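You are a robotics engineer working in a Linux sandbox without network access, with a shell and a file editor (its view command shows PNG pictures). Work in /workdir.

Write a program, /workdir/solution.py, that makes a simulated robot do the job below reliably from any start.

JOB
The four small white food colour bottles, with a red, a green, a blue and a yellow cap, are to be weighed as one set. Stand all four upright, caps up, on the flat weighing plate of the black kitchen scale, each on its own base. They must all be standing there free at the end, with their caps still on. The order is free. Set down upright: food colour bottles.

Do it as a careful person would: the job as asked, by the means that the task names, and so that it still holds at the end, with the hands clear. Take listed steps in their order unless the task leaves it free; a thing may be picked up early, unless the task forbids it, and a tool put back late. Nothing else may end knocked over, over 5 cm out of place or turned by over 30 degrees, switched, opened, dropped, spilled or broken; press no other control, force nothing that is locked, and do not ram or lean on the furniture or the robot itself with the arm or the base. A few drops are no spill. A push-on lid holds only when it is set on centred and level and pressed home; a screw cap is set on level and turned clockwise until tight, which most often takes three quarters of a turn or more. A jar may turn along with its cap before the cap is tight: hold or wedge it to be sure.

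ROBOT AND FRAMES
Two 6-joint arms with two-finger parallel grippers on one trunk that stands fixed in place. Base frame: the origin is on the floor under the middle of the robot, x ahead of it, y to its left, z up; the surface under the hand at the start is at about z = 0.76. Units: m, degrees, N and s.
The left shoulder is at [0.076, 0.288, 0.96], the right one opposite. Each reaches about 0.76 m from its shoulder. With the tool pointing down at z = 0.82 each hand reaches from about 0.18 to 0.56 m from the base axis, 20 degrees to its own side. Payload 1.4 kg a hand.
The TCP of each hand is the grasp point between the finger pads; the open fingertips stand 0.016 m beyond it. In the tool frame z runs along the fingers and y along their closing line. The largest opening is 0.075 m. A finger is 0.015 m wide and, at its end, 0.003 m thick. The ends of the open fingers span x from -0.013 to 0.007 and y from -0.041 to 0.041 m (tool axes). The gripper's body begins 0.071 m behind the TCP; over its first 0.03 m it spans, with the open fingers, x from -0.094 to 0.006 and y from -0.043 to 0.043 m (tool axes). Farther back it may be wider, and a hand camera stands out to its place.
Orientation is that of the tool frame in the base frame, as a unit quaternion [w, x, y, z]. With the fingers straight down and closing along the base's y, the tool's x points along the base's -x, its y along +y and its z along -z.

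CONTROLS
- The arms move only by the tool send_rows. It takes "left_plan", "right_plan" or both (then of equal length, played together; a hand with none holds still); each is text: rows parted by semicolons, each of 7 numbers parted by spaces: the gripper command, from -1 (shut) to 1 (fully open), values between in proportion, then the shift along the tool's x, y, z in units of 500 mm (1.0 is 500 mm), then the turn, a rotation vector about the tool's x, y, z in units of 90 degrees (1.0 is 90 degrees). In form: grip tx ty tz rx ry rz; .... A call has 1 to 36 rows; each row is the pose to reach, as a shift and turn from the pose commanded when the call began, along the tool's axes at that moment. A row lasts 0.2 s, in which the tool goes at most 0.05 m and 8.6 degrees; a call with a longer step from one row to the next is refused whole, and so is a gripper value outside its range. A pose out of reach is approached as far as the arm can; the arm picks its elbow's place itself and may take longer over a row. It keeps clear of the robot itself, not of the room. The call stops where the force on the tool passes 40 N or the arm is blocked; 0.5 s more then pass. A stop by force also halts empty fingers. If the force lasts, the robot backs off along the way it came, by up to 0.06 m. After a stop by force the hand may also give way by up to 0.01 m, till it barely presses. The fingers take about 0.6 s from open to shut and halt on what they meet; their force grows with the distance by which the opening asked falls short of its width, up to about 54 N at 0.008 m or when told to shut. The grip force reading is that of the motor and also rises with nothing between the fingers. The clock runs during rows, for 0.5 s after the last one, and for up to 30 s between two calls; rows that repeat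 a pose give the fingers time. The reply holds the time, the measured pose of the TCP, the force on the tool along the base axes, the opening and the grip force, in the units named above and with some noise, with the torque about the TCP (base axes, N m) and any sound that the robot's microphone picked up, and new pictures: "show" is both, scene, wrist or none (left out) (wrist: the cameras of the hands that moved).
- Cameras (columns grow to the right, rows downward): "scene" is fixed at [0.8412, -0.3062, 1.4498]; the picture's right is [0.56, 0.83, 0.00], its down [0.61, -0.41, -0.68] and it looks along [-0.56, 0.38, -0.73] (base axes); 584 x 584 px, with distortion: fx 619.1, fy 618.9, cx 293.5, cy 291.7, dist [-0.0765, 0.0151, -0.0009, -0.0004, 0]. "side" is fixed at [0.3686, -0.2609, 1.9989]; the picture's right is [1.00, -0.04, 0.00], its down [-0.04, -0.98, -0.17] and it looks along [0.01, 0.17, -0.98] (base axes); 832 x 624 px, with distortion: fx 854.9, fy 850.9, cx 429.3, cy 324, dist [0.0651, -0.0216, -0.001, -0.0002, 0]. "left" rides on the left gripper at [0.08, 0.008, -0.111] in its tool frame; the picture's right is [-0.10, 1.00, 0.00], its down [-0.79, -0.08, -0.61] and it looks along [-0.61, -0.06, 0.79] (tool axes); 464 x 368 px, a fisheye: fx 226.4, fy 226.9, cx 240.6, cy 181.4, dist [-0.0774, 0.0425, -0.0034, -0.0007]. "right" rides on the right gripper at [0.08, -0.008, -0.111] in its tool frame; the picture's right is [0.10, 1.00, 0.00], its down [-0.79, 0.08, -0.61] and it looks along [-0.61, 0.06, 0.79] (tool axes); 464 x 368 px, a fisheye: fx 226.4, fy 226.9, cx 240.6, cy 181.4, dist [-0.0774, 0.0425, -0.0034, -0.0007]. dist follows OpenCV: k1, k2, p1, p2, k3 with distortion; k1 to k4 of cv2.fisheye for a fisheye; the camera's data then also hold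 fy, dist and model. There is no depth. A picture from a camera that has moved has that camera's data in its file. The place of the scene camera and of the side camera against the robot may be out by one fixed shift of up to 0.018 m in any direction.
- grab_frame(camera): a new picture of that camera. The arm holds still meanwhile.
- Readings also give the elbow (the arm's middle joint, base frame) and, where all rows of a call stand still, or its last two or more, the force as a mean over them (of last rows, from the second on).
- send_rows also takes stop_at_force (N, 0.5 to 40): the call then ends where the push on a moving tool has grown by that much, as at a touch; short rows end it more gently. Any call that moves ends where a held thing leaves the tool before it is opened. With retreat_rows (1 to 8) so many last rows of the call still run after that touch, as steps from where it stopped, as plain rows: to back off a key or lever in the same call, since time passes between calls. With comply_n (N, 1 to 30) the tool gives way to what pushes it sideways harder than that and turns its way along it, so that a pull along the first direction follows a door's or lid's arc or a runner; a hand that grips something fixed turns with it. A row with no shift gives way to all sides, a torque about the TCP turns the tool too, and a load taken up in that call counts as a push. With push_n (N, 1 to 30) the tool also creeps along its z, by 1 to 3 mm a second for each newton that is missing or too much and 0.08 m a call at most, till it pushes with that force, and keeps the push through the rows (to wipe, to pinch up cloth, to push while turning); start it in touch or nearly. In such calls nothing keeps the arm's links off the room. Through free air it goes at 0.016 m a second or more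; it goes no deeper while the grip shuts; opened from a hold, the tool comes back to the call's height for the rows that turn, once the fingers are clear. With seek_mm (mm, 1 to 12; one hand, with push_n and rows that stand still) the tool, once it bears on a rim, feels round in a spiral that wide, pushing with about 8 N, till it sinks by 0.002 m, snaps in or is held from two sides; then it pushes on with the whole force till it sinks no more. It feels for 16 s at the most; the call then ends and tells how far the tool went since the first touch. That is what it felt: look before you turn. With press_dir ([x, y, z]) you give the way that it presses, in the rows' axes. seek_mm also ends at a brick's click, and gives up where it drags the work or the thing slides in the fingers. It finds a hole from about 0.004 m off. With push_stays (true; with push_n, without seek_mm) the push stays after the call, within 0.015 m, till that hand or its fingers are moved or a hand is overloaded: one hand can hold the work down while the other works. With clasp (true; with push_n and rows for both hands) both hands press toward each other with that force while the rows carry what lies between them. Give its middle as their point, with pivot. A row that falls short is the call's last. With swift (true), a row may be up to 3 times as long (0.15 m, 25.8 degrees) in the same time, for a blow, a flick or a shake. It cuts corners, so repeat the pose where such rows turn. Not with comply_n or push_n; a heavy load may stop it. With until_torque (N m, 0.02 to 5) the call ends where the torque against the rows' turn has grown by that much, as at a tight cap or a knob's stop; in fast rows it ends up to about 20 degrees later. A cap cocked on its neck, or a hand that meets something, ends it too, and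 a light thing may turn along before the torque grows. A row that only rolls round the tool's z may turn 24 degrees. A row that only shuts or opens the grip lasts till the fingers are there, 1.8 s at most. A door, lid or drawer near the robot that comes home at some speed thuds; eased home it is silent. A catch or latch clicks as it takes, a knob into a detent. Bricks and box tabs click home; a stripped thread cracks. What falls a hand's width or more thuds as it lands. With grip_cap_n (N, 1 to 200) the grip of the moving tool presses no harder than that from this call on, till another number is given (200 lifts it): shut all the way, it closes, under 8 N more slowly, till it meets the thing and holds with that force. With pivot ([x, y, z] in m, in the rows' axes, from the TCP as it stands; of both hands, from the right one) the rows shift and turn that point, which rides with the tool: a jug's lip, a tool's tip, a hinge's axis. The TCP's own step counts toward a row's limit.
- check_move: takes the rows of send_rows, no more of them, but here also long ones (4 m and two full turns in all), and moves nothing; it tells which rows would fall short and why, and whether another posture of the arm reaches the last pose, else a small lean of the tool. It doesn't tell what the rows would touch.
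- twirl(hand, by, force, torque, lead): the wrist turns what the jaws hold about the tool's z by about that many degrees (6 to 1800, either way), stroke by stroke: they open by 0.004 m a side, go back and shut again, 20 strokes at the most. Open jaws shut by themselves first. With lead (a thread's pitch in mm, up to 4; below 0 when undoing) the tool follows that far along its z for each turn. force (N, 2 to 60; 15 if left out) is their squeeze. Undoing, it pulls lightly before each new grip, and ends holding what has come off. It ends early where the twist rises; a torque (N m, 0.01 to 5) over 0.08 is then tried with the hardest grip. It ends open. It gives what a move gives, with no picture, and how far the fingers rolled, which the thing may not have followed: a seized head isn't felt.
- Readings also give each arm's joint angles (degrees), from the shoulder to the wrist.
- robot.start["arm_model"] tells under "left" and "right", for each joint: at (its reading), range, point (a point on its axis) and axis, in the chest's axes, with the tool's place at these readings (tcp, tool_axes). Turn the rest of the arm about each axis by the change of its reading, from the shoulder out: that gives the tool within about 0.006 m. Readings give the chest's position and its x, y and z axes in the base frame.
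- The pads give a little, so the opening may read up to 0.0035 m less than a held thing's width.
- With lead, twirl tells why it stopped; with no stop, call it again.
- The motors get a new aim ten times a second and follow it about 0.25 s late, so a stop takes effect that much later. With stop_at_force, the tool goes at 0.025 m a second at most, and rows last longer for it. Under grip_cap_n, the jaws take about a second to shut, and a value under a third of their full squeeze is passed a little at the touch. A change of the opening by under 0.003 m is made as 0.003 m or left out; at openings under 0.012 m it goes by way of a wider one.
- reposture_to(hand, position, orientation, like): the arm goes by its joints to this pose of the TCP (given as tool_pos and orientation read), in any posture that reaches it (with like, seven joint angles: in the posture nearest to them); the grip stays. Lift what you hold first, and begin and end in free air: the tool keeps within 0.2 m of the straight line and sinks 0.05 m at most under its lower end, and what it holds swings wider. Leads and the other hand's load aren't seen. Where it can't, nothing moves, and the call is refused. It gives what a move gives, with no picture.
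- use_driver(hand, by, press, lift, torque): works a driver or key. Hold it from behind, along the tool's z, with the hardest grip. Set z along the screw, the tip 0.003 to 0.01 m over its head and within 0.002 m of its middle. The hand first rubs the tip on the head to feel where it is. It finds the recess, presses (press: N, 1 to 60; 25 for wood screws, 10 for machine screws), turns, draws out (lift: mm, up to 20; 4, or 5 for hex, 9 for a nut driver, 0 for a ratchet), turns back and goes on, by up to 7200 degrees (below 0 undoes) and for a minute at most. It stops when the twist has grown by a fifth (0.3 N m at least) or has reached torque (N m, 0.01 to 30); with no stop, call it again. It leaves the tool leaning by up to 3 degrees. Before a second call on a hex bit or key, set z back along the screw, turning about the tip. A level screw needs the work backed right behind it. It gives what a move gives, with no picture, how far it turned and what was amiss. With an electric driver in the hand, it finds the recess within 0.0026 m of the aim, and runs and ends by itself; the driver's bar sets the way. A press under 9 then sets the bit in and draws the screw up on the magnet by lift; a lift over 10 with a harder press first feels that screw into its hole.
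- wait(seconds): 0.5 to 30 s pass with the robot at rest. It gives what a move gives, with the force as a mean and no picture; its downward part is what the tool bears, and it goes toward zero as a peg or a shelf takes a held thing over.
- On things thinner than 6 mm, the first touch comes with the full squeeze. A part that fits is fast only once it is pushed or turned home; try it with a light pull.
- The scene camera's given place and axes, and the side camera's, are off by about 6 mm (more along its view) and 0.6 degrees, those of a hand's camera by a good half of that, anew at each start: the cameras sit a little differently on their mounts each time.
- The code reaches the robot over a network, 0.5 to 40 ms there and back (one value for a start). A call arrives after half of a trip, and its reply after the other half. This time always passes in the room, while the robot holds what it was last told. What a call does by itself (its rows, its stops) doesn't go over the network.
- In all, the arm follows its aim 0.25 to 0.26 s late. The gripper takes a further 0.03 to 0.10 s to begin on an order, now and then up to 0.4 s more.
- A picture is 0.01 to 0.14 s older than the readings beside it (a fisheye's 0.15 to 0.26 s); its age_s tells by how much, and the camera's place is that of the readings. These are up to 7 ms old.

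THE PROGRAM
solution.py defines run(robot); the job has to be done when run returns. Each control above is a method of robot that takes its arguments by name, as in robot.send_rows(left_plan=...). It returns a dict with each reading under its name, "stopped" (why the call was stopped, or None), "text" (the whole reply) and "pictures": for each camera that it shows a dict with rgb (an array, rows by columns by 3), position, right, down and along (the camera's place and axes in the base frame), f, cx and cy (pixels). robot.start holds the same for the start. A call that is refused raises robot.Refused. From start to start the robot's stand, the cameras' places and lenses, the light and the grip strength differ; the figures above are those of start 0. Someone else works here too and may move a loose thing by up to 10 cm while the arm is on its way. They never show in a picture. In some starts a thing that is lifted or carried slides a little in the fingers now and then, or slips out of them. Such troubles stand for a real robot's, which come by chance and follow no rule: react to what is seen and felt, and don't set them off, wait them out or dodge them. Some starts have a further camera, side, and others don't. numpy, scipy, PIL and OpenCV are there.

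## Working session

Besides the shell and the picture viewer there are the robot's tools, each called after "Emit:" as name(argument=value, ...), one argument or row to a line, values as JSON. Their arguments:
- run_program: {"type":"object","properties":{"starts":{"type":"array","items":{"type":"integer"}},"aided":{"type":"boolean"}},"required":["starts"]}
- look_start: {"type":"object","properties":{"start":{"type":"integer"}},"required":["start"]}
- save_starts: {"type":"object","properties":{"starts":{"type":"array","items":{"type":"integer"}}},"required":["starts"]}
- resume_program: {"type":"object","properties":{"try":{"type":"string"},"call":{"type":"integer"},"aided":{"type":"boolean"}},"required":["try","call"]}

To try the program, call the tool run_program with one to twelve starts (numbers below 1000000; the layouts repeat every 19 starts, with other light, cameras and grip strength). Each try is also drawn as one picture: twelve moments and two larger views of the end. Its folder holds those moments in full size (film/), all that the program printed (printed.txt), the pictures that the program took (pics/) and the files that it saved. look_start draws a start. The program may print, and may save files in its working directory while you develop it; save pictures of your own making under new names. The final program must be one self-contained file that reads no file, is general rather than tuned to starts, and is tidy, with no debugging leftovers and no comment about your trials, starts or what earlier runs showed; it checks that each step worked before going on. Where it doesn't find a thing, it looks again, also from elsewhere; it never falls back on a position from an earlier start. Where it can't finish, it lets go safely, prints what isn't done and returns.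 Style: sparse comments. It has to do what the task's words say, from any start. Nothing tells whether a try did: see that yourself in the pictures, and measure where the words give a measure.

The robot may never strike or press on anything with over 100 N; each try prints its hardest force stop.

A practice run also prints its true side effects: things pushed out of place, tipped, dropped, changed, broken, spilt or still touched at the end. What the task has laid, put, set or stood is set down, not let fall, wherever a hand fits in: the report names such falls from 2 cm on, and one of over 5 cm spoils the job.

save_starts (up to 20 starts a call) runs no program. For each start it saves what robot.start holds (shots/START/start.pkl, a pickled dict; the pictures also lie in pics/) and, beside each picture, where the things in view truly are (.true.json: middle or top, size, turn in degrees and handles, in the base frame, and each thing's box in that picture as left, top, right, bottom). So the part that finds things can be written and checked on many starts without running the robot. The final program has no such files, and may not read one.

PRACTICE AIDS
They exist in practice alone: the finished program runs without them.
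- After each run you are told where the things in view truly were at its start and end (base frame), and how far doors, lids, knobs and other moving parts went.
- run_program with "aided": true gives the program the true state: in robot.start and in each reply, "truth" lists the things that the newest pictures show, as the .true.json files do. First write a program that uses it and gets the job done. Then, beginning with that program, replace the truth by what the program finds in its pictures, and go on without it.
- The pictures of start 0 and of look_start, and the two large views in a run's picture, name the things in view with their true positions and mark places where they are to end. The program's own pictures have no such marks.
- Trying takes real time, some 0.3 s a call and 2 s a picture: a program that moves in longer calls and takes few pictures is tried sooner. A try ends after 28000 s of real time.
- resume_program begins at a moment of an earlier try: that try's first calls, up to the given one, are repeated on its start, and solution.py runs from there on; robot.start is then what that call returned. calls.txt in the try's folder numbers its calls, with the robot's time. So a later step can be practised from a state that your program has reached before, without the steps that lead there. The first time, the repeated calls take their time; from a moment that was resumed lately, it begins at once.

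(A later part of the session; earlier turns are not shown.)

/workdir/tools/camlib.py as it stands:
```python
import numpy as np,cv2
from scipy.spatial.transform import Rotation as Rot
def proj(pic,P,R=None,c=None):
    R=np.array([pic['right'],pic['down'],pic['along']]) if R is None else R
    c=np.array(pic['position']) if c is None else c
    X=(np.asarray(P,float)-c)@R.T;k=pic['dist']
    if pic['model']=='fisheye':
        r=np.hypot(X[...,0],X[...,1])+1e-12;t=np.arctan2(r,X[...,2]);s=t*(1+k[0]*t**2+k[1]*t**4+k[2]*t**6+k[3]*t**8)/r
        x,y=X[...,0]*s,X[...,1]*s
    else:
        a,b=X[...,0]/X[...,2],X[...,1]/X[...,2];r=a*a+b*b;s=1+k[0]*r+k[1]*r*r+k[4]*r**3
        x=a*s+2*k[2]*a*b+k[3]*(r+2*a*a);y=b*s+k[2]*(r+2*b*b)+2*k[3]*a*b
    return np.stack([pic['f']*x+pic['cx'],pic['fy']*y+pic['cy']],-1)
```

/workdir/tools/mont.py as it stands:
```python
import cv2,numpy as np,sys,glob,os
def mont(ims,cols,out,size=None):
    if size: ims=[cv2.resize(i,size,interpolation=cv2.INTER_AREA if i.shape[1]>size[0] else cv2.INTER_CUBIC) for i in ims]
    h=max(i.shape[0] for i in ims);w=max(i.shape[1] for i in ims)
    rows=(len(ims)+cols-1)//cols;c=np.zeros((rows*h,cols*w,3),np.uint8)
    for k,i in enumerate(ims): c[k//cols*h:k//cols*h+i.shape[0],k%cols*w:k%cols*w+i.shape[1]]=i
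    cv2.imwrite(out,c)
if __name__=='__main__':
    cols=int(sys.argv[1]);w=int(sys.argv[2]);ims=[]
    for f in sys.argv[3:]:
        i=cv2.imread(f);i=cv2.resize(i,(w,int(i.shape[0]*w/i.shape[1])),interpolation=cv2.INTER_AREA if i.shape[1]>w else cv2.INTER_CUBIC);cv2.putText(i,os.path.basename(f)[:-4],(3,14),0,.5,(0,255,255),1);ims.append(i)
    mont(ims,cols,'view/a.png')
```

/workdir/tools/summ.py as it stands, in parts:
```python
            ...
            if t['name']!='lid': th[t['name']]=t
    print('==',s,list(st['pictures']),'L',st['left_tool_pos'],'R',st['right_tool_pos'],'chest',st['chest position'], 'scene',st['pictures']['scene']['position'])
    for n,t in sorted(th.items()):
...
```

Emit:
run_program(
  starts=[1,2,3,4,5,6],
  aided=true,
)

```text
start 1: the program ran to its end; ended at 83 s after 64 calls; force stops 0; side effects: none; picture: runs/004_start1/film.png
truly, at the start (base frame, m): red food colour bottle middle [0.26, -0.01, 0.801], turned -90.0 degrees; kitchen scale pan top [0.368, -0.21, 0.778], turned -90.0 degrees; green food colour bottle middle [0.39, 0.03, 0.801], turned -90.0 degrees; blue food colour bottle middle [0.53, -0.01, 0.801], turned -90.0 degrees; yellow food colour bottle middle [0.53, -0.12, 0.801], turned -90.0 degrees; lid middle [0.26, -0.01, 0.838], turned -90.0 degrees; kitchen scale middle [0.35, -0.21, 0.769], turned -90.0 degrees; kitchen scale tare button middle [0.264, -0.265, 0.779], slid to -0.0 (shut 0.0, open 0.002); lid middle [0.39, 0.03, 0.838], turned -90.0 degrees; lid middle [0.53, -0.12, 0.838], turned -90.0 degrees; lid middle [0.53, -0.01, 0.838], turned -90.0 degrees; sponge middle [0.61, -0.27, 0.776]; dial middle [0.699, -0.105, 0.808], turned to 0.0 degrees (shut 0.0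, open 355.0); kitchen timer middle [0.699, -0.105, 0.777], turned -90.0 degrees
truly, at the end (base frame, m): red food colour bottle middle [0.345, -0.182, 0.819], turned -116.0 degrees; kitchen scale pan top [0.368, -0.21, 0.778], turned -90.0 degrees; green food colour bottle middle [0.343, -0.247, 0.819], turned -123.0 degrees; blue food colour bottle middle [0.41, -0.181, 0.819], turned -103.0 degrees; yellow food colour bottle middle [0.405, -0.245, 0.819], turned -96.0 degrees; lid middle [0.343, -0.247, 0.856], turned -123.0 degrees; kitchen scale tare button middle [0.264, -0.265, 0.779], slid to -0.0 (shut 0.0, open 0.002); lid middle [0.405, -0.245, 0.856], turned -96.0 degrees; lid middle [0.345, -0.182, 0.856], turned -116.0 degrees; lid middle [0.41, -0.181, 0.856], turned -103.0 degrees; kitchen scale middle [0.35, -0.21, 0.769], turned -90.0 degrees; clamshell lid middle [0.484, 0.625, 1.026], turned to 180.0 degrees (shut 0.0, open 180.0); paper gift bag middle [0.49, 0.631, 0.894]; sponge middle [0.61, -0.27, 0.776]
truly, parts that move: kitchen scale tare button slides from 0 (shut) to 2 (open) mm: -0 at the start, -0 to -0 on the way, -0 at the end; dial turns from 0 (shut) to 355 (open) degrees: 0 at the start, 0 to 0 on the way, 0 at the end; clamshell lid turns from 0 (shut) to 180 (open) degrees: 180 at the start, 180 to 180 on the way, 180 at the end; white mixer planetary hub turns from 0 (shut) to 360 (open) degrees: -0 at the start, -0 to -0 on the way, -0 at the end
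yellow [ 0.53  -0.12   0.803] tilt 16.898454469494975
    shut 11.7 in tool [ 1. -9.  0.] tilt 1.0 z 0.802 w 0.0306 22.3 None []
    lift 12.8 in tool [ 2. -9.  2.] tilt 2.0 z 0.839 w 0.0306 22.3 None []
    over 14.8 in tool [-0. -3.  1.] tilt 1.0 z 0.848 w 0.0306 22.5 None []
    low 15.7 in tool [-1. -3. -0.] tilt 1.0 z 0.834 w 0.0306 22.7 None []
    down 17.4 in tool [-1. -3. -1.] tilt 1.0 z 0.82 w 0.0306 22.5 None []
    open 18.7 in tool [-6. -3. -8.] tilt 0.0 z 0.819 w 0.0564 0.1 None []
blue [ 0.53  -0.01   0.803] tilt 23.895435837051863
    shut 30.2 in tool [  2. -12.   1.] tilt 1.0 z 0.802 w 0.0312 21.5 None []
    lift 31.3 in tool [  3. -12.   3.] tilt 2.0 z 0.835 w 0.0312 20.7 None []
    over 33.6 in tool [-1. -6.  1.] tilt 1.0 z 0.847 w 0.0312 20.6 None []
    low 34.5 in tool [-2. -7.  1.] tilt 1.0 z 0.835 w 0.0312 21.3 None []
    down 36.3 in tool [-1. -6. -0.] tilt 1.0 z 0.82 w 0.0312 21.1 None []
    open 37.6 in tool [-6. -7. -2.] tilt 0.0 z 0.819 w 0.0561 0.0 None []
green [0.39  0.03  0.803] tilt 15.0
    shut 48.7 in tool [  2. -14.   1.] tilt 2.0 z 0.802 w 0.0303 22.5 None []
    lift 50.5 in tool [  1. -14.   3.] tilt 2.0 z 0.915 w 0.0303 22.9 None []
    over 53.2 in tool [-4. -3.  0.] tilt 2.0 z 0.927 w 0.0303 22.6 None []
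    low 54.7 in tool [-5. -4. -0.] tilt 2.0 z 0.834 w 0.0303 22.2 None []
    down 56.5 in tool [-5. -4. -2.] tilt 2.0 z 0.82 w 0.0303 22.2 None []
    open 57.8 in tool [-8. -4. -8.] tilt 0.0 z 0.819 w 0.0564 0.1 None []
red [ 0.26  -0.01   0.803] tilt 15.0
    shut 69.1 in tool [  2. -17.   0.] tilt 1.0 z 0.802 w 0.0309 21.3 None []
    lift 70.8 in tool [  1. -16.   3.] tilt 2.0 z 0.92 w 0.0309 22.0 None []
    over 73.0 in tool [-6. -7.  1.] tilt 1.0 z 0.928 w 0.0309 22.0 None []
    low 74.5 in tool [-5. -9. -0.] tilt 1.0 z 0.837 w 0.0309 21.1 None []
    down 76.2 in tool [-5. -9. -2.] tilt 1.0 z 0.82 w 0.0309 21.8 None []
    open 77.6 in tool [-5. -9. -5.] tilt 0.0 z 0.819 w 0.0558 0.0 None []

start 2: the program ran to its end; ended at 84 s after 64 calls; force stops 0; side effects: none; picture: runs/004_start2/film.png
truly, at the start (base frame, m): red food colour bottle middle [0.31, 0.04, 0.801], turned -90.0 degrees; kitchen scale pan top [0.418, -0.16, 0.778], turned -90.0 degrees; green food colour bottle middle [0.44, 0.08, 0.801], turned -90.0 degrees; blue food colour bottle middle [0.58, 0.04, 0.801], turned -90.0 degrees; yellow food colour bottle middle [0.58, -0.07, 0.801], turned -90.0 degrees; lid middle [0.31, 0.04, 0.838], turned -90.0 degrees; lid middle [0.44, 0.08, 0.838], turned -90.0 degrees; kitchen scale tare button middle [0.314, -0.215, 0.779], slid to -0.0 (shut 0.0, open 0.002); kitchen scale middle [0.4, -0.16, 0.769], turned -90.0 degrees; lid middle [0.58, 0.04, 0.838], turned -90.0 degrees; lid middle [0.58, -0.07, 0.838], turned -90.0 degrees; sponge middle [0.66, -0.22, 0.776]; dial middle [0.749, -0.055, 0.808], turned to 0.0 degrees (shut 0.0, open 355.0)
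truly, at the end (base frame, m): red food colour bottle middle [0.381, -0.126, 0.819], turned -112.0 degrees; kitchen scale pan top [0.418, -0.16, 0.778], turned -90.0 degrees; green food colour bottle middle [0.389, -0.19, 0.819], turned -117.0 degrees; blue food colour bottle middle [0.456, -0.118, 0.819], turned -100.0 degrees; yellow food colour bottle middle [0.456, -0.186, 0.819], turned -97.0 degrees; lid middle [0.389, -0.19, 0.856], turned -117.0 degrees; kitchen scale tare button middle [0.314, -0.215, 0.779], slid to -0.0 (shut 0.0, open 0.002); lid middle [0.456, -0.186, 0.856], turned -97.0 degrees; lid middle [0.381, -0.126, 0.856], turned -112.0 degrees; kitchen scale middle [0.4, -0.16, 0.769], turned -90.0 degrees; lid middle [0.456, -0.118, 0.856], turned -100.0 degrees; paper gift bag middle [0.54, 0.681, 0.894]
truly, parts that move: kitchen scale tare button slides from 0 (shut) to 2 (open) mm: -0 at the start, -0 to -0 on the way, -0 at the end; dial turns from 0 (shut) to 355 (open) degrees: 0 at the start, 0 to 0 on the way, 0 at the end; clamshell lid turns from 0 (shut) to 180 (open) degrees: 180 at the start, 180 to 180 on the way, 180 at the end; white mixer planetary hub turns from 0 (shut) to 360 (open) degrees: -0 at the start, -0 to -0 on the way, -0 at the end; white mixer whisk turns from 0 (shut) to 360 (open) degrees: 0 at the start, 0 to 0 on the way, 0 at the end
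yellow [ 0.58  -0.07   0.803] tilt 26.22782271902572
    shut 11.5 in tool [3. 4. 1.] tilt 0.0 z 0.802 w 0.0308 20.6 None []
    lift 12.7 in tool [4. 4. 3.] tilt 3.0 z 0.833 w 0.0308 20.4 None []
    over 14.6 in tool [3. 4. 1.] tilt 1.0 z 0.848 w 0.0308 20.2 None []
    low 15.5 in tool [2. 4. 0.] tilt 0.0 z 0.837 w 0.0308 20.7 None []
    down 17.3 in tool [ 1.  4. -0.] tilt 2.0 z 0.82 w 0.0308 19.7 None []
    open 18.6 in tool [-4.  4. -3.] tilt 0.0 z 0.819 w 0.0559 0.1 None []
blue [0.58  0.04  0.803] tilt 36.57224567009067
    shut 30.0 in tool [-0.  5.  0.] tilt 0.0 z 0.802 w 0.0311 20.6 None []
    lift 31.1 in tool [1. 6. 1.] tilt 2.0 z 0.829 w 0.0311 21.2 None []
    over 33.5 in tool [-1.  5. -1.] tilt 1.0 z 0.849 w 0.0311 20.9 None []
    low 34.4 in tool [-1.  5. -1.] tilt 0.0 z 0.835 w 0.0311 21.6 None []
    down 36.2 in tool [-2.  5. -2.] tilt 1.0 z 0.82 w 0.0311 20.9 None []
    open 37.5 in tool [-3.  4. -1.] tilt 0.0 z 0.819 w 0.0561 0.1 None []
green [0.44  0.08  0.803] tilt 21.771593385968018
    shut 48.9 in tool [2. 8. 1.] tilt 0.0 z 0.802 w 0.0301 24.3 None []
    lift 50.7 in tool [-2.  6. -0.] tilt 0.0 z 0.927 w 0.0301 24.2 None []
    over 53.4 in tool [ 4.  4. -1.] tilt 1.0 z 0.926 w 0.0301 24.0 None []
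    low 54.9 in tool [ 3.  2. -1.] tilt 0.0 z 0.835 w 0.0301 23.9 None []
    down 56.7 in tool [ 2.  3. -2.] tilt 2.0 z 0.82 w 0.0301 24.0 None []
    open 58.0 in tool [-4.  2. -5.] tilt 0.0 z 0.819 w 0.0561 0.0 None []
red [0.31  0.04  0.803] tilt 15.0
    shut 69.6 in tool [ 3.  9. -1.] tilt 0.0 z 0.802 w 0.0301 22.6 None []
    lift 71.4 in tool [3. 9. 1.] tilt 2.0 z 0.918 w 0.0301 22.5 None []
    over 73.5 in tool [ 5.  5. -2.] tilt 1.0 z 0.926 w 0.0301 23.2 None []
    low 75.0 in tool [ 5.  4. -3.] tilt 0.0 z 0.834 w 0.0301 23.1 None []
    down 76.8 in tool [ 5.  4. -3.] tilt 0.0 z 0.819 w 0.0301 23.0 None []
    open 78.1 in tool [ 5.  4. -7.] tilt 0.0 z 0.819 w 0.0561 0.1 None []

start 3: the program ran to its end; ended at 92 s after 78 calls; force stops 1, the hardest at 40 N; side effects: colour red tipped; colour green tipped; colour blue tipped; picture: runs/004_start3/film.png
truly, at the start (base frame, m): red food colour bottle middle [0.36, 0.04, 0.801], turned -90.0 degrees; kitchen scale pan top [0.468, -0.16, 0.778], turned -90.0 degrees; green food colour bottle middle [0.49, 0.08, 0.801], turned -90.0 degrees; blue food colour bottle middle [0.63, 0.04, 0.801], turned -90.0 degrees; yellow food colour bottle middle [0.63, -0.07, 0.801], turned -90.0 degrees; lid middle [0.36, 0.04, 0.838], turned -90.0 degrees; lid middle [0.49, 0.08, 0.838], turned -90.0 degrees; kitchen scale tare button middle [0.364, -0.215, 0.779], slid to -0.0 (shut 0.0, open 0.002); kitchen scale middle [0.45, -0.16, 0.769], turned -90.0 degrees; lid middle [0.63, 0.04, 0.838], turned -90.0 degrees; lid middle [0.63, -0.07, 0.838], turned -90.0 degrees
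truly, at the end (base frame, m): red food colour bottle middle [0.316, 0.037, 0.776], turned 156.0 degrees; kitchen scale pan top [0.468, -0.16, 0.778], turned -90.0 degrees; green food colour bottle middle [0.401, -0.11, 0.794], turned -158.0 degrees; blue food colour bottle middle [0.641, -0.154, 0.776], turned 141.0 degrees; yellow food colour bottle middle [0.506, -0.191, 0.819], turned -93.0 degrees; kitchen scale tare button middle [0.364, -0.215, 0.779], slid to -0.0 (shut 0.0, open 0.002); lid middle [0.506, -0.191, 0.856], turned -93.0 degrees; kitchen scale middle [0.45, -0.16, 0.769], turned -90.0 degrees; lid middle [0.387, -0.075, 0.794], turned -158.0 degrees; lid middle [0.331, 0.071, 0.776], turned 156.0 degrees; clamshell lid middle [0.584, 0.675, 1.026], turned to 180.0 degrees (shut 0.0, open 180.0); paper gift bag middle [0.59, 0.681, 0.894]
truly, parts that move: kitchen scale tare button slides from 0 (shut) to 2 (open) mm: -0 at the start, -0 to -0 on the way, -0 at the end; clamshell lid turns from 0 (shut) to 180 (open) degrees: 180 at the start, 180 to 180 on the way, 180 at the end; dial turns from 0 (shut) to 355 (open) degrees: 0 at the start, 0 to 0 on the way, 0 at the end; white mixer planetary hub turns from 0 (shut) to 360 (open) degrees: -0 at the start, -0 to -0 on the way, -0 at the end
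.  0.] tilt 1.0 z 0.802 w 0.0314 20.7 None []
    lift 32.2 in tool [ 2. -0.  2.] tilt 3.0 z 0.829 w 0.0314 20.7 None []
    over 34.6 in tool [-0.  1. -0.] tilt 3.0 z 0.846 w 0.0309 22.1 None []
    low 35.5 in tool [-0. -0. -1.] tilt 2.0 z 0.836 w 0.0309 22.4 None []
    down 37.3 in tool [-2.  1. -1.] tilt 3.0 z 0.82 w 0.0309 22.6 None []
    open 38.6 in tool [-3. -1.  0.] tilt 0.0 z 0.819 w 0.056 0.0 None []
green [0.49  0.08  0.803] tilt 26.978095630877565
    shut 49.7 in tool [-1. -0. -1.] tilt 1.0 z 0.802 w 0.0307 21.8 None []
    lift 51.7 in tool [13. -1. 27.] tilt 7.0 z 0.877 w 0.0301 23.6 None []
    over 54.7 in tool [12. 14. 87.] tilt 0.0 z 0.819 w 0.0 16.8 stopped in row 9 (right hand): the held thing left the tool; the commanded pose is now the measured one ['stopped in row 9 (right hand): the held thing left the tool; the commanded pose is now the measured one']
    open 56.4 in tool [12. 13. 86.] tilt 0.0 z 0.819 w 0.0559 0.1 None []
green [ 0.462 -0.133  0.821] tilt 15.0
  MOVED at 63.9 green food colour bottle [ 0.461 -0.133  0.819  0.   ] -> [ 0.453 -0.131  0.82   0.002] -111.0
  MOVED at 63.9 blue food colour bottle [ 0.508 -0.124  0.819  0.   ] -> [ 0.603 -0.122  0.776  0.092] -41.0
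  MOVED shut 68.6 blue food colour bottle [ 0.603 -0.122  0.776  0.092] -> [ 0.641 -0.154  0.776  0.09 ] 141.0
    shut 68.6 in tool [ 64.  14. -16.] tilt 90.0 z 0.794 w 0.0 2.3 None []
    lift 70.3 in tool [87. 16. 99.] tilt 90.0 z 0.794 w 0.0 1.6 None []
    open 71.9 in tool [ 87.  16. 100.] tilt 90.0 z 0.794 w 0.0566 0.1 None []
lying green
red [0.36  0.04  0.803] tilt 15.0
  MOVED at 79.8 red food colour bottle [0.36  0.04  0.801 0.   ] -> [0.37  0.054 0.802 0.024] -89.0
    shut 80.7 in tool [ 80.  -1. -28.] tilt 90.0 z 0.776 w 0.0699 0.1 stopped in row 1 (right hand): the force on the tool passed its limit at 40 N (the readings are from after the stop); the commanded pose is now the measured one ['stops so far: 1, the hardest at 40 N', 'stopped in row 1 (right hand): the force on the tool passed its limit at 40 N (the readings are from after the stop); the commanded pose is now the measured one']
    lift 82.4 in tool [105.   8.  92.] tilt 90.0 z 0.776 w 0.0379 0.0 None ['stops so far: 1, the hardest at 40 N']
    over 84.6 in tool [102. 156.  93.] tilt 90.0 z 0.776 w 0.0 38.6 None ['stops so far: 1, the hardest at 40 N']
    open 86.1 in tool [104. 156.  93.] tilt 90.0 z 0.776 w 0.0567 0.0 None ['stops so far: 1, the hardest at 40 N']
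lying red

start 4: the program ran to its end; ended at 85 s after 64 calls; force stops 0; side effects: none; picture: runs/004_start4/film.png
truly, at the start (base frame, m): red food colour bottle middle [0.26, -0.01, 0.801], turned -90.0 degrees; kitchen scale pan top [0.368, -0.21, 0.778], turned -90.0 degrees; green food colour bottle middle [0.39, 0.03, 0.801], turned -90.0 degrees; blue food colour bottle middle [0.53, -0.01, 0.801], turned -90.0 degrees; yellow food colour bottle middle [0.53, -0.12, 0.801], turned -90.0 degrees; lid middle [0.26, -0.01, 0.838], turned -90.0 degrees; lid middle [0.39, 0.03, 0.838], turned -90.0 degrees; kitchen scale tare button middle [0.264, -0.265, 0.779], slid to -0.0 (shut 0.0, open 0.002); kitchen scale middle [0.35, -0.21, 0.769], turned -90.0 degrees; lid middle [0.53, -0.01, 0.838], turned -90.0 degrees; lid middle [0.53, -0.12, 0.838], turned -90.0 degrees; sponge middle [0.61, -0.27, 0.776]
truly, at the end (base frame, m): red food colour bottle middle [0.338, -0.177, 0.819], turned -121.0 degrees; kitchen scale pan top [0.368, -0.21, 0.778], turned -90.0 degrees; green food colour bottle middle [0.336, -0.243, 0.819], turned -125.0 degrees; blue food colour bottle middle [0.403, -0.176, 0.819], turned -102.0 degrees; yellow food colour bottle middle [0.402, -0.24, 0.819], turned -98.0 degrees; lid middle [0.336, -0.243, 0.856], turned -125.0 degrees; kitchen scale tare button middle [0.264, -0.265, 0.779], slid to -0.0 (shut 0.0, open 0.002); lid middle [0.402, -0.24, 0.856], turned -98.0 degrees; lid middle [0.338, -0.177, 0.856], turned -121.0 degrees; lid middle [0.403, -0.176, 0.856], turned -102.0 degrees; kitchen scale middle [0.35, -0.21, 0.769], turned -90.0 degrees; paper gift bag middle [0.49, 0.631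, 0.894]; sponge middle [0.61, -0.27, 0.776]
truly, parts that move: kitchen scale tare button slides from 0 (shut) to 2 (open) mm: -0 at the start, -0 to -0 on the way, -0 at the end; dial turns from 0 (shut) to 355 (open) degrees: 0 at the start, 0 to 0 on the way, 0 at the end; clamshell lid turns from 0 (shut) to 180 (open) degrees: 180 at the start, 180 to 180 on the way, 180 at the end; white mixer planetary hub turns from 0 (shut) to 360 (open) degrees: -0 at the start, -0 to -0 on the way, -0 at the end; white mixer whisk turns from 0 (shut) to 360 (open) degrees: 0 at the start, 0 to 0 on the way, 0 at the end
yellow [ 0.53  -0.12   0.803] tilt 16.898454469494975
    shut 11.8 in tool [ 4. -2.  2.] tilt 1.0 z 0.802 w 0.0303 22.2 None []
    lift 12.9 in tool [ 4. -2.  3.] tilt 3.0 z 0.837 w 0.0303 22.3 None []
    over 14.9 in tool [4. 1. 1.] tilt 2.0 z 0.846 w 0.0303 22.3 None []
    low 15.8 in tool [ 3. -0.  1.] tilt 1.0 z 0.834 w 0.0303 21.9 None []
    down 17.6 in tool [ 3.  1. -0.] tilt 1.0 z 0.82 w 0.0303 21.9 None []
    open 19.3 in tool [4. 1. 1.] tilt 0.0 z 0.819 w 0.0564 0.1 None []
blue [ 0.53  -0.01   0.803] tilt 23.895435837051863
    shut 30.7 in tool [ 5. -2. -0.] tilt 1.0 z 0.802 w 0.0312 21.6 None []
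    lift 31.8 in tool [ 6. -3.  1.] tilt 2.0 z 0.839 w 0.0312 21.6 None []
    over 34.2 in tool [ 4. -0. -2.] tilt 1.0 z 0.849 w 0.0312 21.7 None []
    low 35.1 in tool [ 4.  0. -2.] tilt 1.0 z 0.836 w 0.0312 21.2 None []
    down 36.9 in tool [ 3. -1. -3.] tilt 1.0 z 0.82 w 0.0312 21.8 None []
    open 38.2 in tool [-1. -0. -5.] tilt 0.0 z 0.819 w 0.0561 0.1 None []
green [0.39  0.03  0.803] tilt 15.0
    shut 49.6 in tool [ 3. -2.  3.] tilt 0.0 z 0.802 w 0.0303 22.8 None []
    lift 51.4 in tool [ 2. -2.  4.] tilt 2.0 z 0.915 w 0.0303 22.3 None []
    over 54.1 in tool [ 0. -0.  1.] tilt 1.0 z 0.925 w 0.0303 22.4 None []
    low 55.6 in tool [-0.  0.  1.] tilt 0.0 z 0.834 w 0.0303 21.6 None []
    down 57.4 in tool [-1. -0.  1.] tilt 0.0 z 0.819 w 0.0303 22.2 None []
    open 59.1 in tool [-0. -0.  1.] tilt 0.0 z 0.819 w 0.0564 0.1 None []
red [ 0.26  -0.01   0.803] tilt 15.0
    shut 70.6 in tool [ 3. -3.  3.] tilt 0.0 z 0.801 w 0.0309 22.1 None []
    lift 72.3 in tool [ 2. -2.  4.] tilt 2.0 z 0.918 w 0.0309 22.3 None []
    over 74.4 in tool [-1. -0.  1.] tilt 1.0 z 0.925 w 0.0309 22.7 None []
    low 76.0 in tool [-2. -1.  0.] tilt 0.0 z 0.835 w 0.0309 22.6 None []
    down 77.7 in tool [-2. -1.  0.] tilt 0.0 z 0.819 w 0.0309 22.4 None []
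    open 79.5 in tool [-1. -1.  1.] tilt 0.0 z 0.819 w 0.0558 0.2 None []

start 5: the program ran to its end; ended at 85 s after 64 calls; force stops 0; side effects: none; picture: runs/004_start5/film.png
truly, at the start (base frame, m): red food colour bottle middle [0.31, 0.04, 0.801], turned -90.0 degrees; kitchen scale pan top [0.418, -0.16, 0.778], turned -90.0 degrees; green food colour bottle middle [0.44, 0.08, 0.801], turned -90.0 degrees; blue food colour bottle middle [0.58, 0.04, 0.801], turned -90.0 degrees; yellow food colour bottle middle [0.58, -0.07, 0.801], turned -90.0 degrees; lid middle [0.31, 0.04, 0.838], turned -90.0 degrees; lid middle [0.44, 0.08, 0.838], turned -90.0 degrees; kitchen scale tare button middle [0.314, -0.215, 0.779], slid to -0.0 (shut 0.0, open 0.002); kitchen scale middle [0.4, -0.16, 0.769], turned -90.0 degrees; lid middle [0.58, 0.04, 0.838], turned -90.0 degrees; lid middle [0.58, -0.07, 0.838], turned -90.0 degrees; sponge middle [0.66, -0.22, 0.776]
truly, at the end (base frame, m): red food colour bottle middle [0.391, -0.129, 0.819], turned -109.0 degrees; kitchen scale pan top [0.418, -0.16, 0.778], turned -90.0 degrees; green food colour bottle middle [0.393, -0.193, 0.819], turned -118.0 degrees; blue food colour bottle middle [0.46, -0.126, 0.819], turned -100.0 degrees; yellow food colour bottle middle [0.459, -0.193, 0.819], turned -98.0 degrees; lid middle [0.393, -0.193, 0.856], turned -118.0 degrees; kitchen scale tare button middle [0.314, -0.215, 0.779], slid to -0.0 (shut 0.0, open 0.002); lid middle [0.459, -0.193, 0.856], turned -98.0 degrees; lid middle [0.391, -0.129, 0.856], turned -109.0 degrees; kitchen scale middle [0.4, -0.16, 0.769], turned -90.0 degrees; lid middle [0.46, -0.126, 0.856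], turned -100.0 degrees; clamshell lid middle [0.534, 0.675, 1.026], turned to 180.0 degrees (shut 0.0, open 180.0); paper gift bag middle [0.54, 0.681, 0.894]; piping template sheet middle [0.557, 0.684, 0.897], its own corners [[0.522, 0.767, 0.76], [0.589, 0.6, 0.76], [0.581, 0.597, 1.036], [0.514, 0.764, 1.036]], 15% lying open
truly, parts that move: kitchen scale tare button slides from 0 (shut) to 2 (open) mm: -0 at the start, -0 to -0 on the way, -0 at the end; clamshell lid turns from 0 (shut) to 180 (open) degrees: 180 at the start, 180 to 180 on the way, 180 at the end; dial turns from 0 (shut) to 355 (open) degrees: 0 at the start, 0 to 0 on the way, 0 at the end; white mixer planetary hub turns from 0 (shut) to 360 (open) degrees: -0 at the start, -0 to -0 on the way, -0 at the end
yellow [ 0.58  -0.07   0.803] tilt 26.22782271902572
    shut 11.7 in tool [ 3. -3.  3.] tilt 0.0 z 0.802 w 0.0307 24.4 None []
    lift 12.8 in tool [ 4. -3.  4.] tilt 2.0 z 0.836 w 0.0307 23.6 None []
    over 14.8 in tool [ 1. -2.  3.] tilt 1.0 z 0.845 w 0.0307 23.2 None []
    low 15.7 in tool [ 1. -2.  2.] tilt 0.0 z 0.834 w 0.0307 23.4 None []
    down 17.5 in tool [ 0. -2.  1.] tilt 1.0 z 0.82 w 0.0307 23.9 None []
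    open 19.3 in tool [ 1. -3.  3.] tilt 0.0 z 0.819 w 0.0559 0.1 None []
blue [0.58  0.04  0.803] tilt 36.57224567009067
    shut 30.4 in tool [ 4. -8.  1.] tilt 0.0 z 0.802 w 0.0312 23.0 None []
    lift 31.5 in tool [ 5. -7.  1.] tilt 0.0 z 0.855 w 0.0312 23.1 None []
    over 33.9 in tool [ 1. -4.  1.] tilt 2.0 z 0.847 w 0.0312 23.4 None []
    low 34.9 in tool [ 1. -3.  1.] tilt 0.0 z 0.835 w 0.0312 23.1 None []
    down 36.6 in tool [ 1. -4. -0.] tilt 2.0 z 0.82 w 0.0312 22.8 None []
    open 38.4 in tool [ 1. -4.  2.] tilt 0.0 z 0.819 w 0.0562 0.1 None []
green [0.44  0.08  0.803] tilt 21.771593385968018
    shut 49.5 in tool [  2. -10.   1.] tilt 0.0 z 0.801 w 0.0304 23.8 None []
    lift 51.3 in tool [ 6. -8.  5.] tilt 1.0 z 0.921 w 0.0304 23.7 None []
    over 54.1 in tool [-3. -3. -1.] tilt 0.0 z 0.927 w 0.0304 23.7 None []
    low 55.6 in tool [-3. -3. -1.] tilt 1.0 z 0.837 w 0.0304 23.8 None []
    down 57.4 in tool [-4. -3. -2.] tilt 1.0 z 0.82 w 0.0304 23.7 None []
    open 59.1 in tool [-4. -4.  0.] tilt 0.0 z 0.819 w 0.0564 0.0 None []
red [0.31  0.04  0.803] tilt 15.0
    shut 70.3 in tool [  1. -10.   0.] tilt 1.0 z 0.802 w 0.0304 21.8 None []
    lift 72.0 in tool [  0. -10.   2.] tilt 2.0 z 0.917 w 0.0304 21.6 None []
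    over 74.2 in tool [-3. -4.  1.] tilt 1.0 z 0.925 w 0.0304 21.9 None []
    low 75.8 in tool [-4. -5.  0.] tilt 1.0 z 0.836 w 0.0304 21.0 None []
    down 77.5 in tool [-3. -5. -1.] tilt 1.0 z 0.82 w 0.0304 21.4 None []
    open 79.3 in tool [-3. -6.  1.] tilt 0.0 z 0.819 w 0.0564 0.1 None []

start 6: the program ran to its end; ended at 97 s after 78 calls; force stops 1, the hardest at 40 N; side effects: none; picture: runs/004_start6/film.png
truly, at the start (base frame, m): red food colour bottle middle [0.36, 0.04, 0.801], turned -90.0 degrees; kitchen scale pan top [0.468, -0.16, 0.778], turned -90.0 degrees; green food colour bottle middle [0.49, 0.08, 0.801], turned -90.0 degrees; blue food colour bottle middle [0.63, 0.04, 0.801], turned -90.0 degrees; yellow food colour bottle middle [0.63, -0.07, 0.801], turned -90.0 degrees; lid middle [0.36, 0.04, 0.838], turned -90.0 degrees; kitchen scale tare button middle [0.364, -0.215, 0.779], slid to -0.0 (shut 0.0, open 0.002); lid middle [0.49, 0.08, 0.838], turned -90.0 degrees; kitchen scale middle [0.45, -0.16, 0.769], turned -90.0 degrees; lid middle [0.63, 0.04, 0.838], turned -90.0 degrees; lid middle [0.63, -0.07, 0.838], turned -90.0 degrees
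truly, at the end (base frame, m): red food colour bottle middle [0.433, -0.126, 0.819], turned -111.0 degrees; kitchen scale pan top [0.468, -0.16, 0.778], turned -90.0 degrees; green food colour bottle middle [0.439, -0.193, 0.819], turned -117.0 degrees; blue food colour bottle middle [0.503, -0.126, 0.819], turned -98.0 degrees; yellow food colour bottle middle [0.517, -0.187, 0.819], turned -88.0 degrees; kitchen scale tare button middle [0.364, -0.215, 0.779], slid to -0.0 (shut 0.0, open 0.002); lid middle [0.439, -0.193, 0.856], turned -117.0 degrees; lid middle [0.433, -0.126, 0.856], turned -111.0 degrees; lid middle [0.517, -0.187, 0.856], turned -88.0 degrees; kitchen scale middle [0.45, -0.16, 0.769], turned -90.0 degrees; lid middle [0.503, -0.126, 0.856], turned -98.0 degrees; clamshell lid middle [0.584, 0.675, 1.026], turned to 180.0 degrees (shut 0.0, open 180.0); paper gift bag middle [0.59, 0.681, 0.894]
truly, parts that move: kitchen scale tare button slides from 0 (shut) to 2 (open) mm: -0 at the start, -0 to -0 on the way, -0 at the end; clamshell lid turns from 0 (shut) to 180 (open) degrees: 180 at the start, 180 to 180 on the way, 180 at the end; dial turns from 0 (shut) to 355 (open) degrees: 0 at the start, 0 to 0 on the way, 0 at the end; white mixer planetary hub turns from 0 (shut) to 360 (open) degrees: -0 at the start, -0 to -0 on the way, -0 at the end
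l [ -6.   1. -22.] tilt 5.0 z 0.825 w 0.0302 21.3 None []
    low 29.4 in tool [ -8.   1. -23.] tilt 3.0 z 0.82 w 0.0302 21.4 None []
    down 31.1 in tool [-11.   1. -23.] tilt 1.0 z 0.82 w 0.0302 21.0 None []
    open 32.5 in tool [-12.   3. -23.] tilt 0.0 z 0.819 w 0.0562 0.0 None []
blue [0.63  0.04  0.803] tilt 47.610522072541414
    shut 43.5 in tool [-27.   0.  -3.] tilt 0.0 z 0.802 w 0.0302 20.9 None ['stops so far: 1, the hardest at 40 N']
    lift 44.6 in tool [-25.  -0.  -2.] tilt 2.0 z 0.833 w 0.0302 21.6 None ['stops so far: 1, the hardest at 40 N']
    over 47.0 in tool [-28.   1.  -5.] tilt 1.0 z 0.849 w 0.0302 21.1 None ['stops so far: 1, the hardest at 40 N']
    low 47.9 in tool [-29.   2.  -5.] tilt 1.0 z 0.839 w 0.0302 21.0 None ['stops so far: 1, the hardest at 40 N']
    down 49.6 in tool [-29.   1.  -5.] tilt 1.0 z 0.82 w 0.0302 21.4 None ['stops so far: 1, the hardest at 40 N']
    open 51.0 in tool [-30.   1.  -4.] tilt 0.0 z 0.819 w 0.0562 0.0 None ['stops so far: 1, the hardest at 40 N']
green [0.49  0.08  0.803] tilt 26.978095630877565
    shut 62.0 in tool [-20.  -0. -10.] tilt 2.0 z 0.802 w 0.0302 22.0 None ['stops so far: 1, the hardest at 40 N']
    lift 63.7 in tool [-20.   2.  -9.] tilt 2.0 z 0.926 w 0.0302 22.2 None ['stops so far: 1, the hardest at 40 N']
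    over 66.5 in tool [-20.   2. -12.] tilt 2.0 z 0.925 w 0.0302 21.6 None ['stops so far: 1, the hardest at 40 N']
    low 68.0 in tool [-21.   1. -12.] tilt 2.0 z 0.835 w 0.0302 21.1 None ['stops so far: 1, the hardest at 40 N']
    down 69.8 in tool [-22.   1. -13.] tilt 3.0 z 0.82 w 0.0302 22.4 None ['stops so far: 1, the hardest at 40 N']
    open 71.1 in tool [-24.  -0. -14.] tilt 0.0 z 0.819 w 0.0565 0.0 None ['stops so far: 1, the hardest at 40 N']
red [0.36  0.04  0.803] tilt 15.0
    shut 82.5 in tool [-15.  -2. -15.] tilt 2.0 z 0.802 w 0.0306 21.7 None ['stops so far: 1, the hardest at 40 N']
    lift 84.3 in tool [-16.  -1. -14.] tilt 2.0 z 0.918 w 0.0306 22.0 None ['stops so far: 1, the hardest at 40 N']
    over 86.4 in tool [-15.   1. -16.] tilt 2.0 z 0.925 w 0.0306 21.9 None ['stops so far: 1, the hardest at 40 N']
    low 88.0 in tool [-16.  -0. -17.] tilt 2.0 z 0.836 w 0.0306 21.3 None ['stops so far: 1, the hardest at 40 N']
    down 89.7 in tool [-16.   0. -18.] tilt 2.0 z 0.82 w 0.0306 21.8 None ['stops so far: 1, the hardest at 40 N']
    open 91.0 in tool [-17.   0. -19.] tilt 0.0 z 0.819 w 0.0565 0.3 None ['stops so far: 1, the hardest at 40 N']
```

```bash
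cd /workdir; head -9 runs/004_start3/printed.txt | cut -c1-140; echo; head -18 runs/004_start6/printed.txt | cut -c1-250; python3 tools/mont.py 4 464 $(ls runs/004_start3/pics/*right.png | sed -n '10,13p') $(ls runs/004_start6/pics/*right.png | sed -n '3,6p')
```

```text
yellow [ 0.63  -0.07   0.803] tilt 34.91359360629312
    shut 12.0 in tool [3. 1. 1.] tilt 0.0 z 0.802 w 0.0314 21.2 None []
    lift 13.7 in tool [4. 2. 3.] tilt 2.0 z 0.836 w 0.0311 23.7 None []
    over 15.6 in tool [ 5.  0. -0.] tilt 3.0 z 0.845 w 0.0302 23.3 None []
    low 16.5 in tool [ 3.  1. -1.] tilt 2.0 z 0.836 w 0.0302 23.2 None []
    down 18.3 in tool [ 3.  1. -1.] tilt 2.0 z 0.82 w 0.0302 23.2 None []
    open 19.6 in tool [-6. -1. -3.] tilt 0.0 z 0.819 w 0.0563 0.0 None []
blue [0.63  0.04  0.803] tilt 47.610522072541414
    shut 31.1 in tool [ 1. -0.  0.] tilt 1.0 z 0.802 w 0.0314 20.7 None []

yellow [ 0.63  -0.07   0.803] tilt 34.91359360629312
    shut 11.8 in tool [ 0.  1. -1.] tilt 1.0 z 0.802 w 0.031 21.1 None []
    lift 14.0 in tool [29.  0. 33.] tilt 2.0 z 0.803 w 0.0184 21.7 stopped in row 3 (right hand): the held thing left the tool; the commanded pose is now the measured one ['stopped in row 3 (right hand): the held thing left the tool; the commanded po
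    open 15.4 in tool [30. -2. 35.] tilt 0.0 z 0.801 w 0.0565 0.3 None []
yellow [ 0.623 -0.074  0.803] tilt 32.91678113548793
    shut 25.4 in tool [ -8.   2. -23.] tilt 2.0 z 0.802 w 0.0302 21.0 None []
    lift 26.5 in tool [ -7.   1. -20.] tilt 6.0 z 0.807 w 0.0302 21.4 None []
    over 28.4 in tool [ -6.   1. -22.] tilt 5.0 z 0.825 w 0.0302 21.3 None []
    low 29.4 in tool [ -8.   1. -23.] tilt 3.0 z 0.82 w 0.0302 21.4 None []
    down 31.1 in tool [-11.   1. -23.] tilt 1.0 z 0.82 w 0.0302 21.0 None []
    open 32.5 in tool [-12.   3. -23.] tilt 0.0 z 0.819 w 0.0562 0.0 None []
blue [0.63  0.04  0.803] tilt 47.610522072541414
    shut 43.5 in tool [-27.   0.  -3.] tilt 0.0 z 0.802 w 0.0302 20.9 None ['stops so far: 1, the hardest at 40 N']
    lift 44.6 in tool [-25.  -0.  -2.] tilt 2.0 z 0.833 w 0.0302 21.6 None ['stops so far: 1, the hardest at 40 N']
    over 47.0 in tool [-28.   1.  -5.] tilt 1.0 z 0.849 w 0.0302 21.1 None ['stops so far: 1, the hardest at 40 N']
    low 47.9 in tool [-29.   2.  -5.] tilt 1.0 z 0.839 w 0.0302 21.0 None ['stops so far: 1, the hardest at 40 N']
    down 49.6 in tool [-29.   1.  -5.] tilt 1.0 z 0.82 w 0.0302 21.4 None ['stops so far: 1, the hardest at 40 N']
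    open 51.0 in tool [-30.   1.  -4.] tilt 0.0 z 0.819 w 0.0562 0.0 None ['stops so far: 1, the hardest at 40 N']
```

View /workdir/view/a.png

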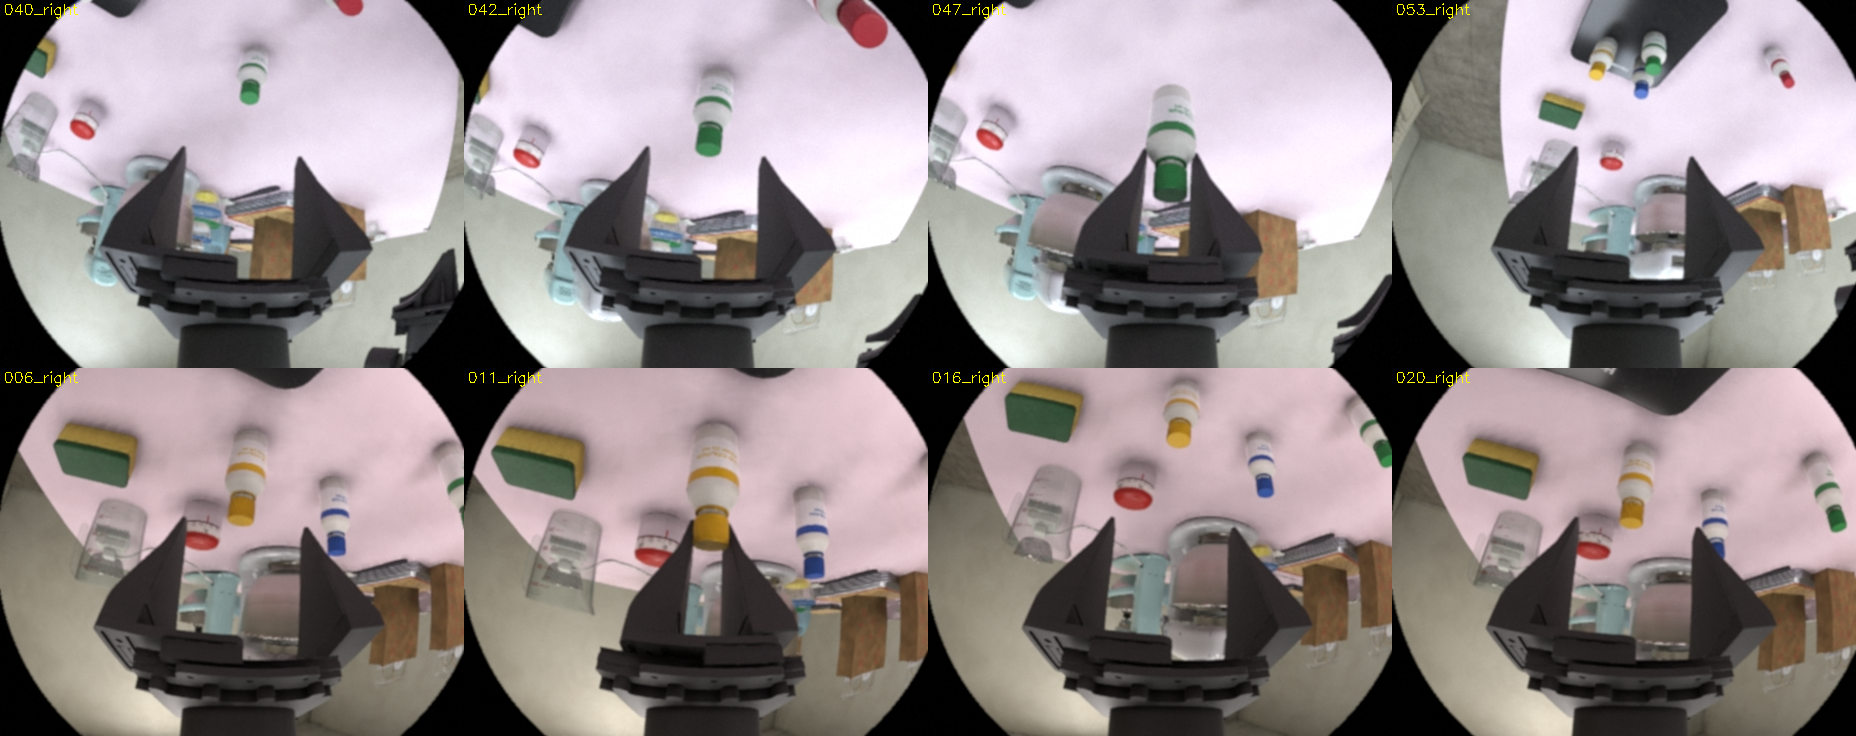

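```bash
cd /workdir; python3 - <<'E'
import sys;sys.path.insert(0,'tools')
from camlib import *
from mont import mont
import pickle
log=pickle.load(open('runs/003_start0/log.pkl','rb'))
ims=[]
# rectify onto the plane through the bottle axis facing the camera
def rect(pic,foot):
    v=foot-pic['position'];s=np.cross([0,0,1],v);s/=np.linalg.norm(s)
    a,z=np.meshgrid(np.arange(-25,25,.125),np.arange(100,-12,-.125))
    P=foot+a[...,None]*s/1000+z[...,None]*np.array([0,0,1])/1000
    u=proj(pic,P).astype(np.float32);im=cv2.remap(pic['rgb'],u[...,0],u[...,1],cv2.INTER_CUBIC)[...,::-1].copy()
    for k in range(0,100,10): cv2.line(im,(0,int((100-k)*8)),(15,int((100-k)*8)),(0,255,255));cv2.putText(im,str(k),(16,int((100-k)*8)),0,.4,(0,255,255))
    print(pic['position']-foot)
    return im
for tag,r in log:
    if 'right' in r.get('pictures',{}) and tag in('at','pre2'):
        p=r['pictures']['right'];th={t['name']:t for t in r['truth']}
        n=min([k for k in th if 'bottle' in k],key=lambda k:np.linalg.norm(np.array(th[k]['centre'])-p['position']-0.14*p['along']))
        ims.append(rect(p,np.array(th[n]['centre'][:2]+[0.76])))
mont(ims,4,'view/a.png')
E
```

```text
[-0.1559 -0.0698  0.1239]
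[-0.1258 -0.0589  0.0576]
[-0.0797 -0.1033  0.1904]
[-0.0703 -0.0905  0.1154]
```

View /workdir/view/a.png

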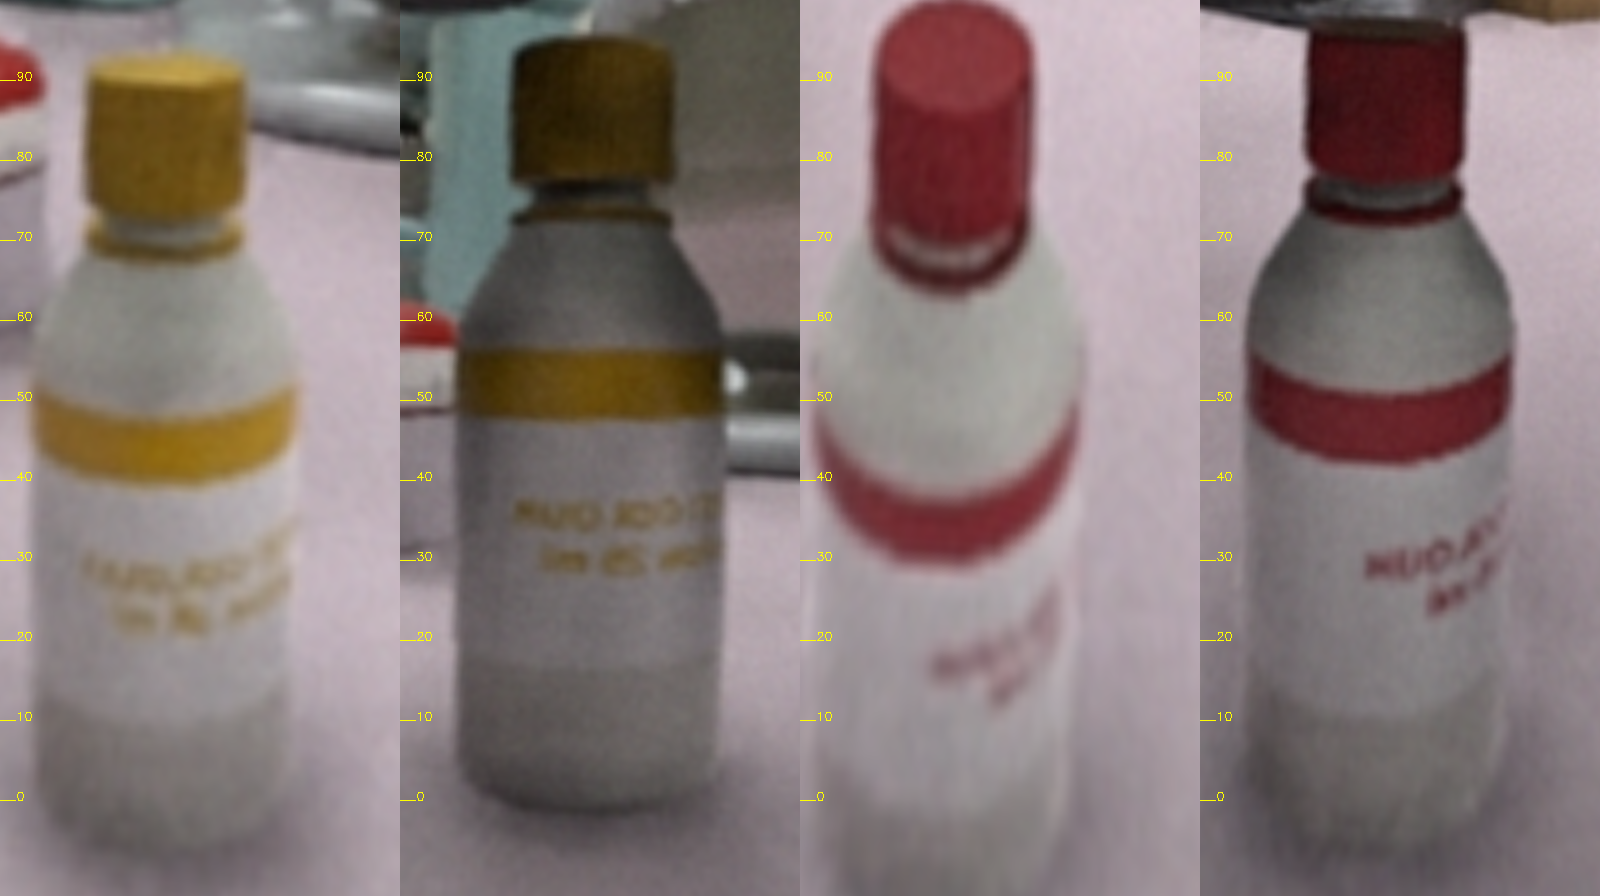

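```bash
cd /workdir; python3 - <<'E'
import sys;sys.path.insert(0,'tools')
from camlib import *
import pickle,json
np.set_printoptions(precision=2,suppress=True,linewidth=200)
D={c:[] for c in('red','green','blue','yellow','table')}
for s in range(39):
    st=pickle.load(open(f'shots/{s}/start.pkl','rb'))
    for cam,pic in st['pictures'].items():
        th=json.load(open(f'shots/{s}/pics/000_{cam}.true.json'))['things']
        for t in th:
            if t['name']=='lid' and 'box' in t:
                b=[x for x in th if 'bottle' in x['name'] and x['centre'][:2]==t['centre'][:2]]
                if not b: continue
                l,tp,r,bt=t['box']
                if min(r-l,bt-tp)<12: continue
                cx,cy=(l+r)//2,(tp+bt)//2
                px=pic['rgb'][cy-3:cy+4,cx-3:cx+4].reshape(-1,3).astype(float)
                D[b[0]['name'].split()[0]].append(np.median(px,0))
        if cam=='scene':
            u=proj(pic,[0.52,0.0,.76]).astype(int)
            D['table'].append(np.median(pic['rgb'][u[1]-20:u[1]+20,u[0]-20:u[0]+20].reshape(-1,3),0))
for c,v in D.items():
    v=np.array(v);a=v[:,0]-(v[:,1]+v[:,2])/2;b=(v[:,1]-v[:,2])*.866
    hue=np.degrees(np.arctan2(b,a));sat=np.hypot(a,b)/v.max(1)
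    print(c,len(v),'med',np.median(v,0),'hue',np.percentile(hue,[0,2,50,98,100]),'sat',np.percentile(sat,[0,2,50,98,100]),'val',np.percentile(v.max(1),[0,50,100]))
E
```

```text
red 154 med [175.5  60.5  68. ] hue [-6.75 -5.68 -2.9  -0.03  0.87] sat [0.38 0.47 0.65 0.73 0.75] val [113.  175.5 255. ]
green 147 med [ 67. 137.  80.] hue [115.54 119.92 130.29 138.65 141.05] sat [0.33 0.36 0.46 0.55 0.57] val [ 80. 137. 205.]
blue 90 med [ 71.5 101.5 172.5] hue [-139.11 -138.73 -136.55 -131.12 -128.15] sat [0.44 0.45 0.52 0.59 0.59] val [106.  172.5 255. ]
yellow 83 med [224. 185.  60.] hue [39.29 39.67 44.86 51.23 60.  ] sat [0.53 0.56 0.66 0.76 0.77] val [140. 224. 255.]
table 39 med [223. 200. 204.] hue [-102.52 -101.28  -12.88   17.09   32.54] sat [0.04 0.04 0.09 0.13 0.13] val [173. 223. 255.]
```

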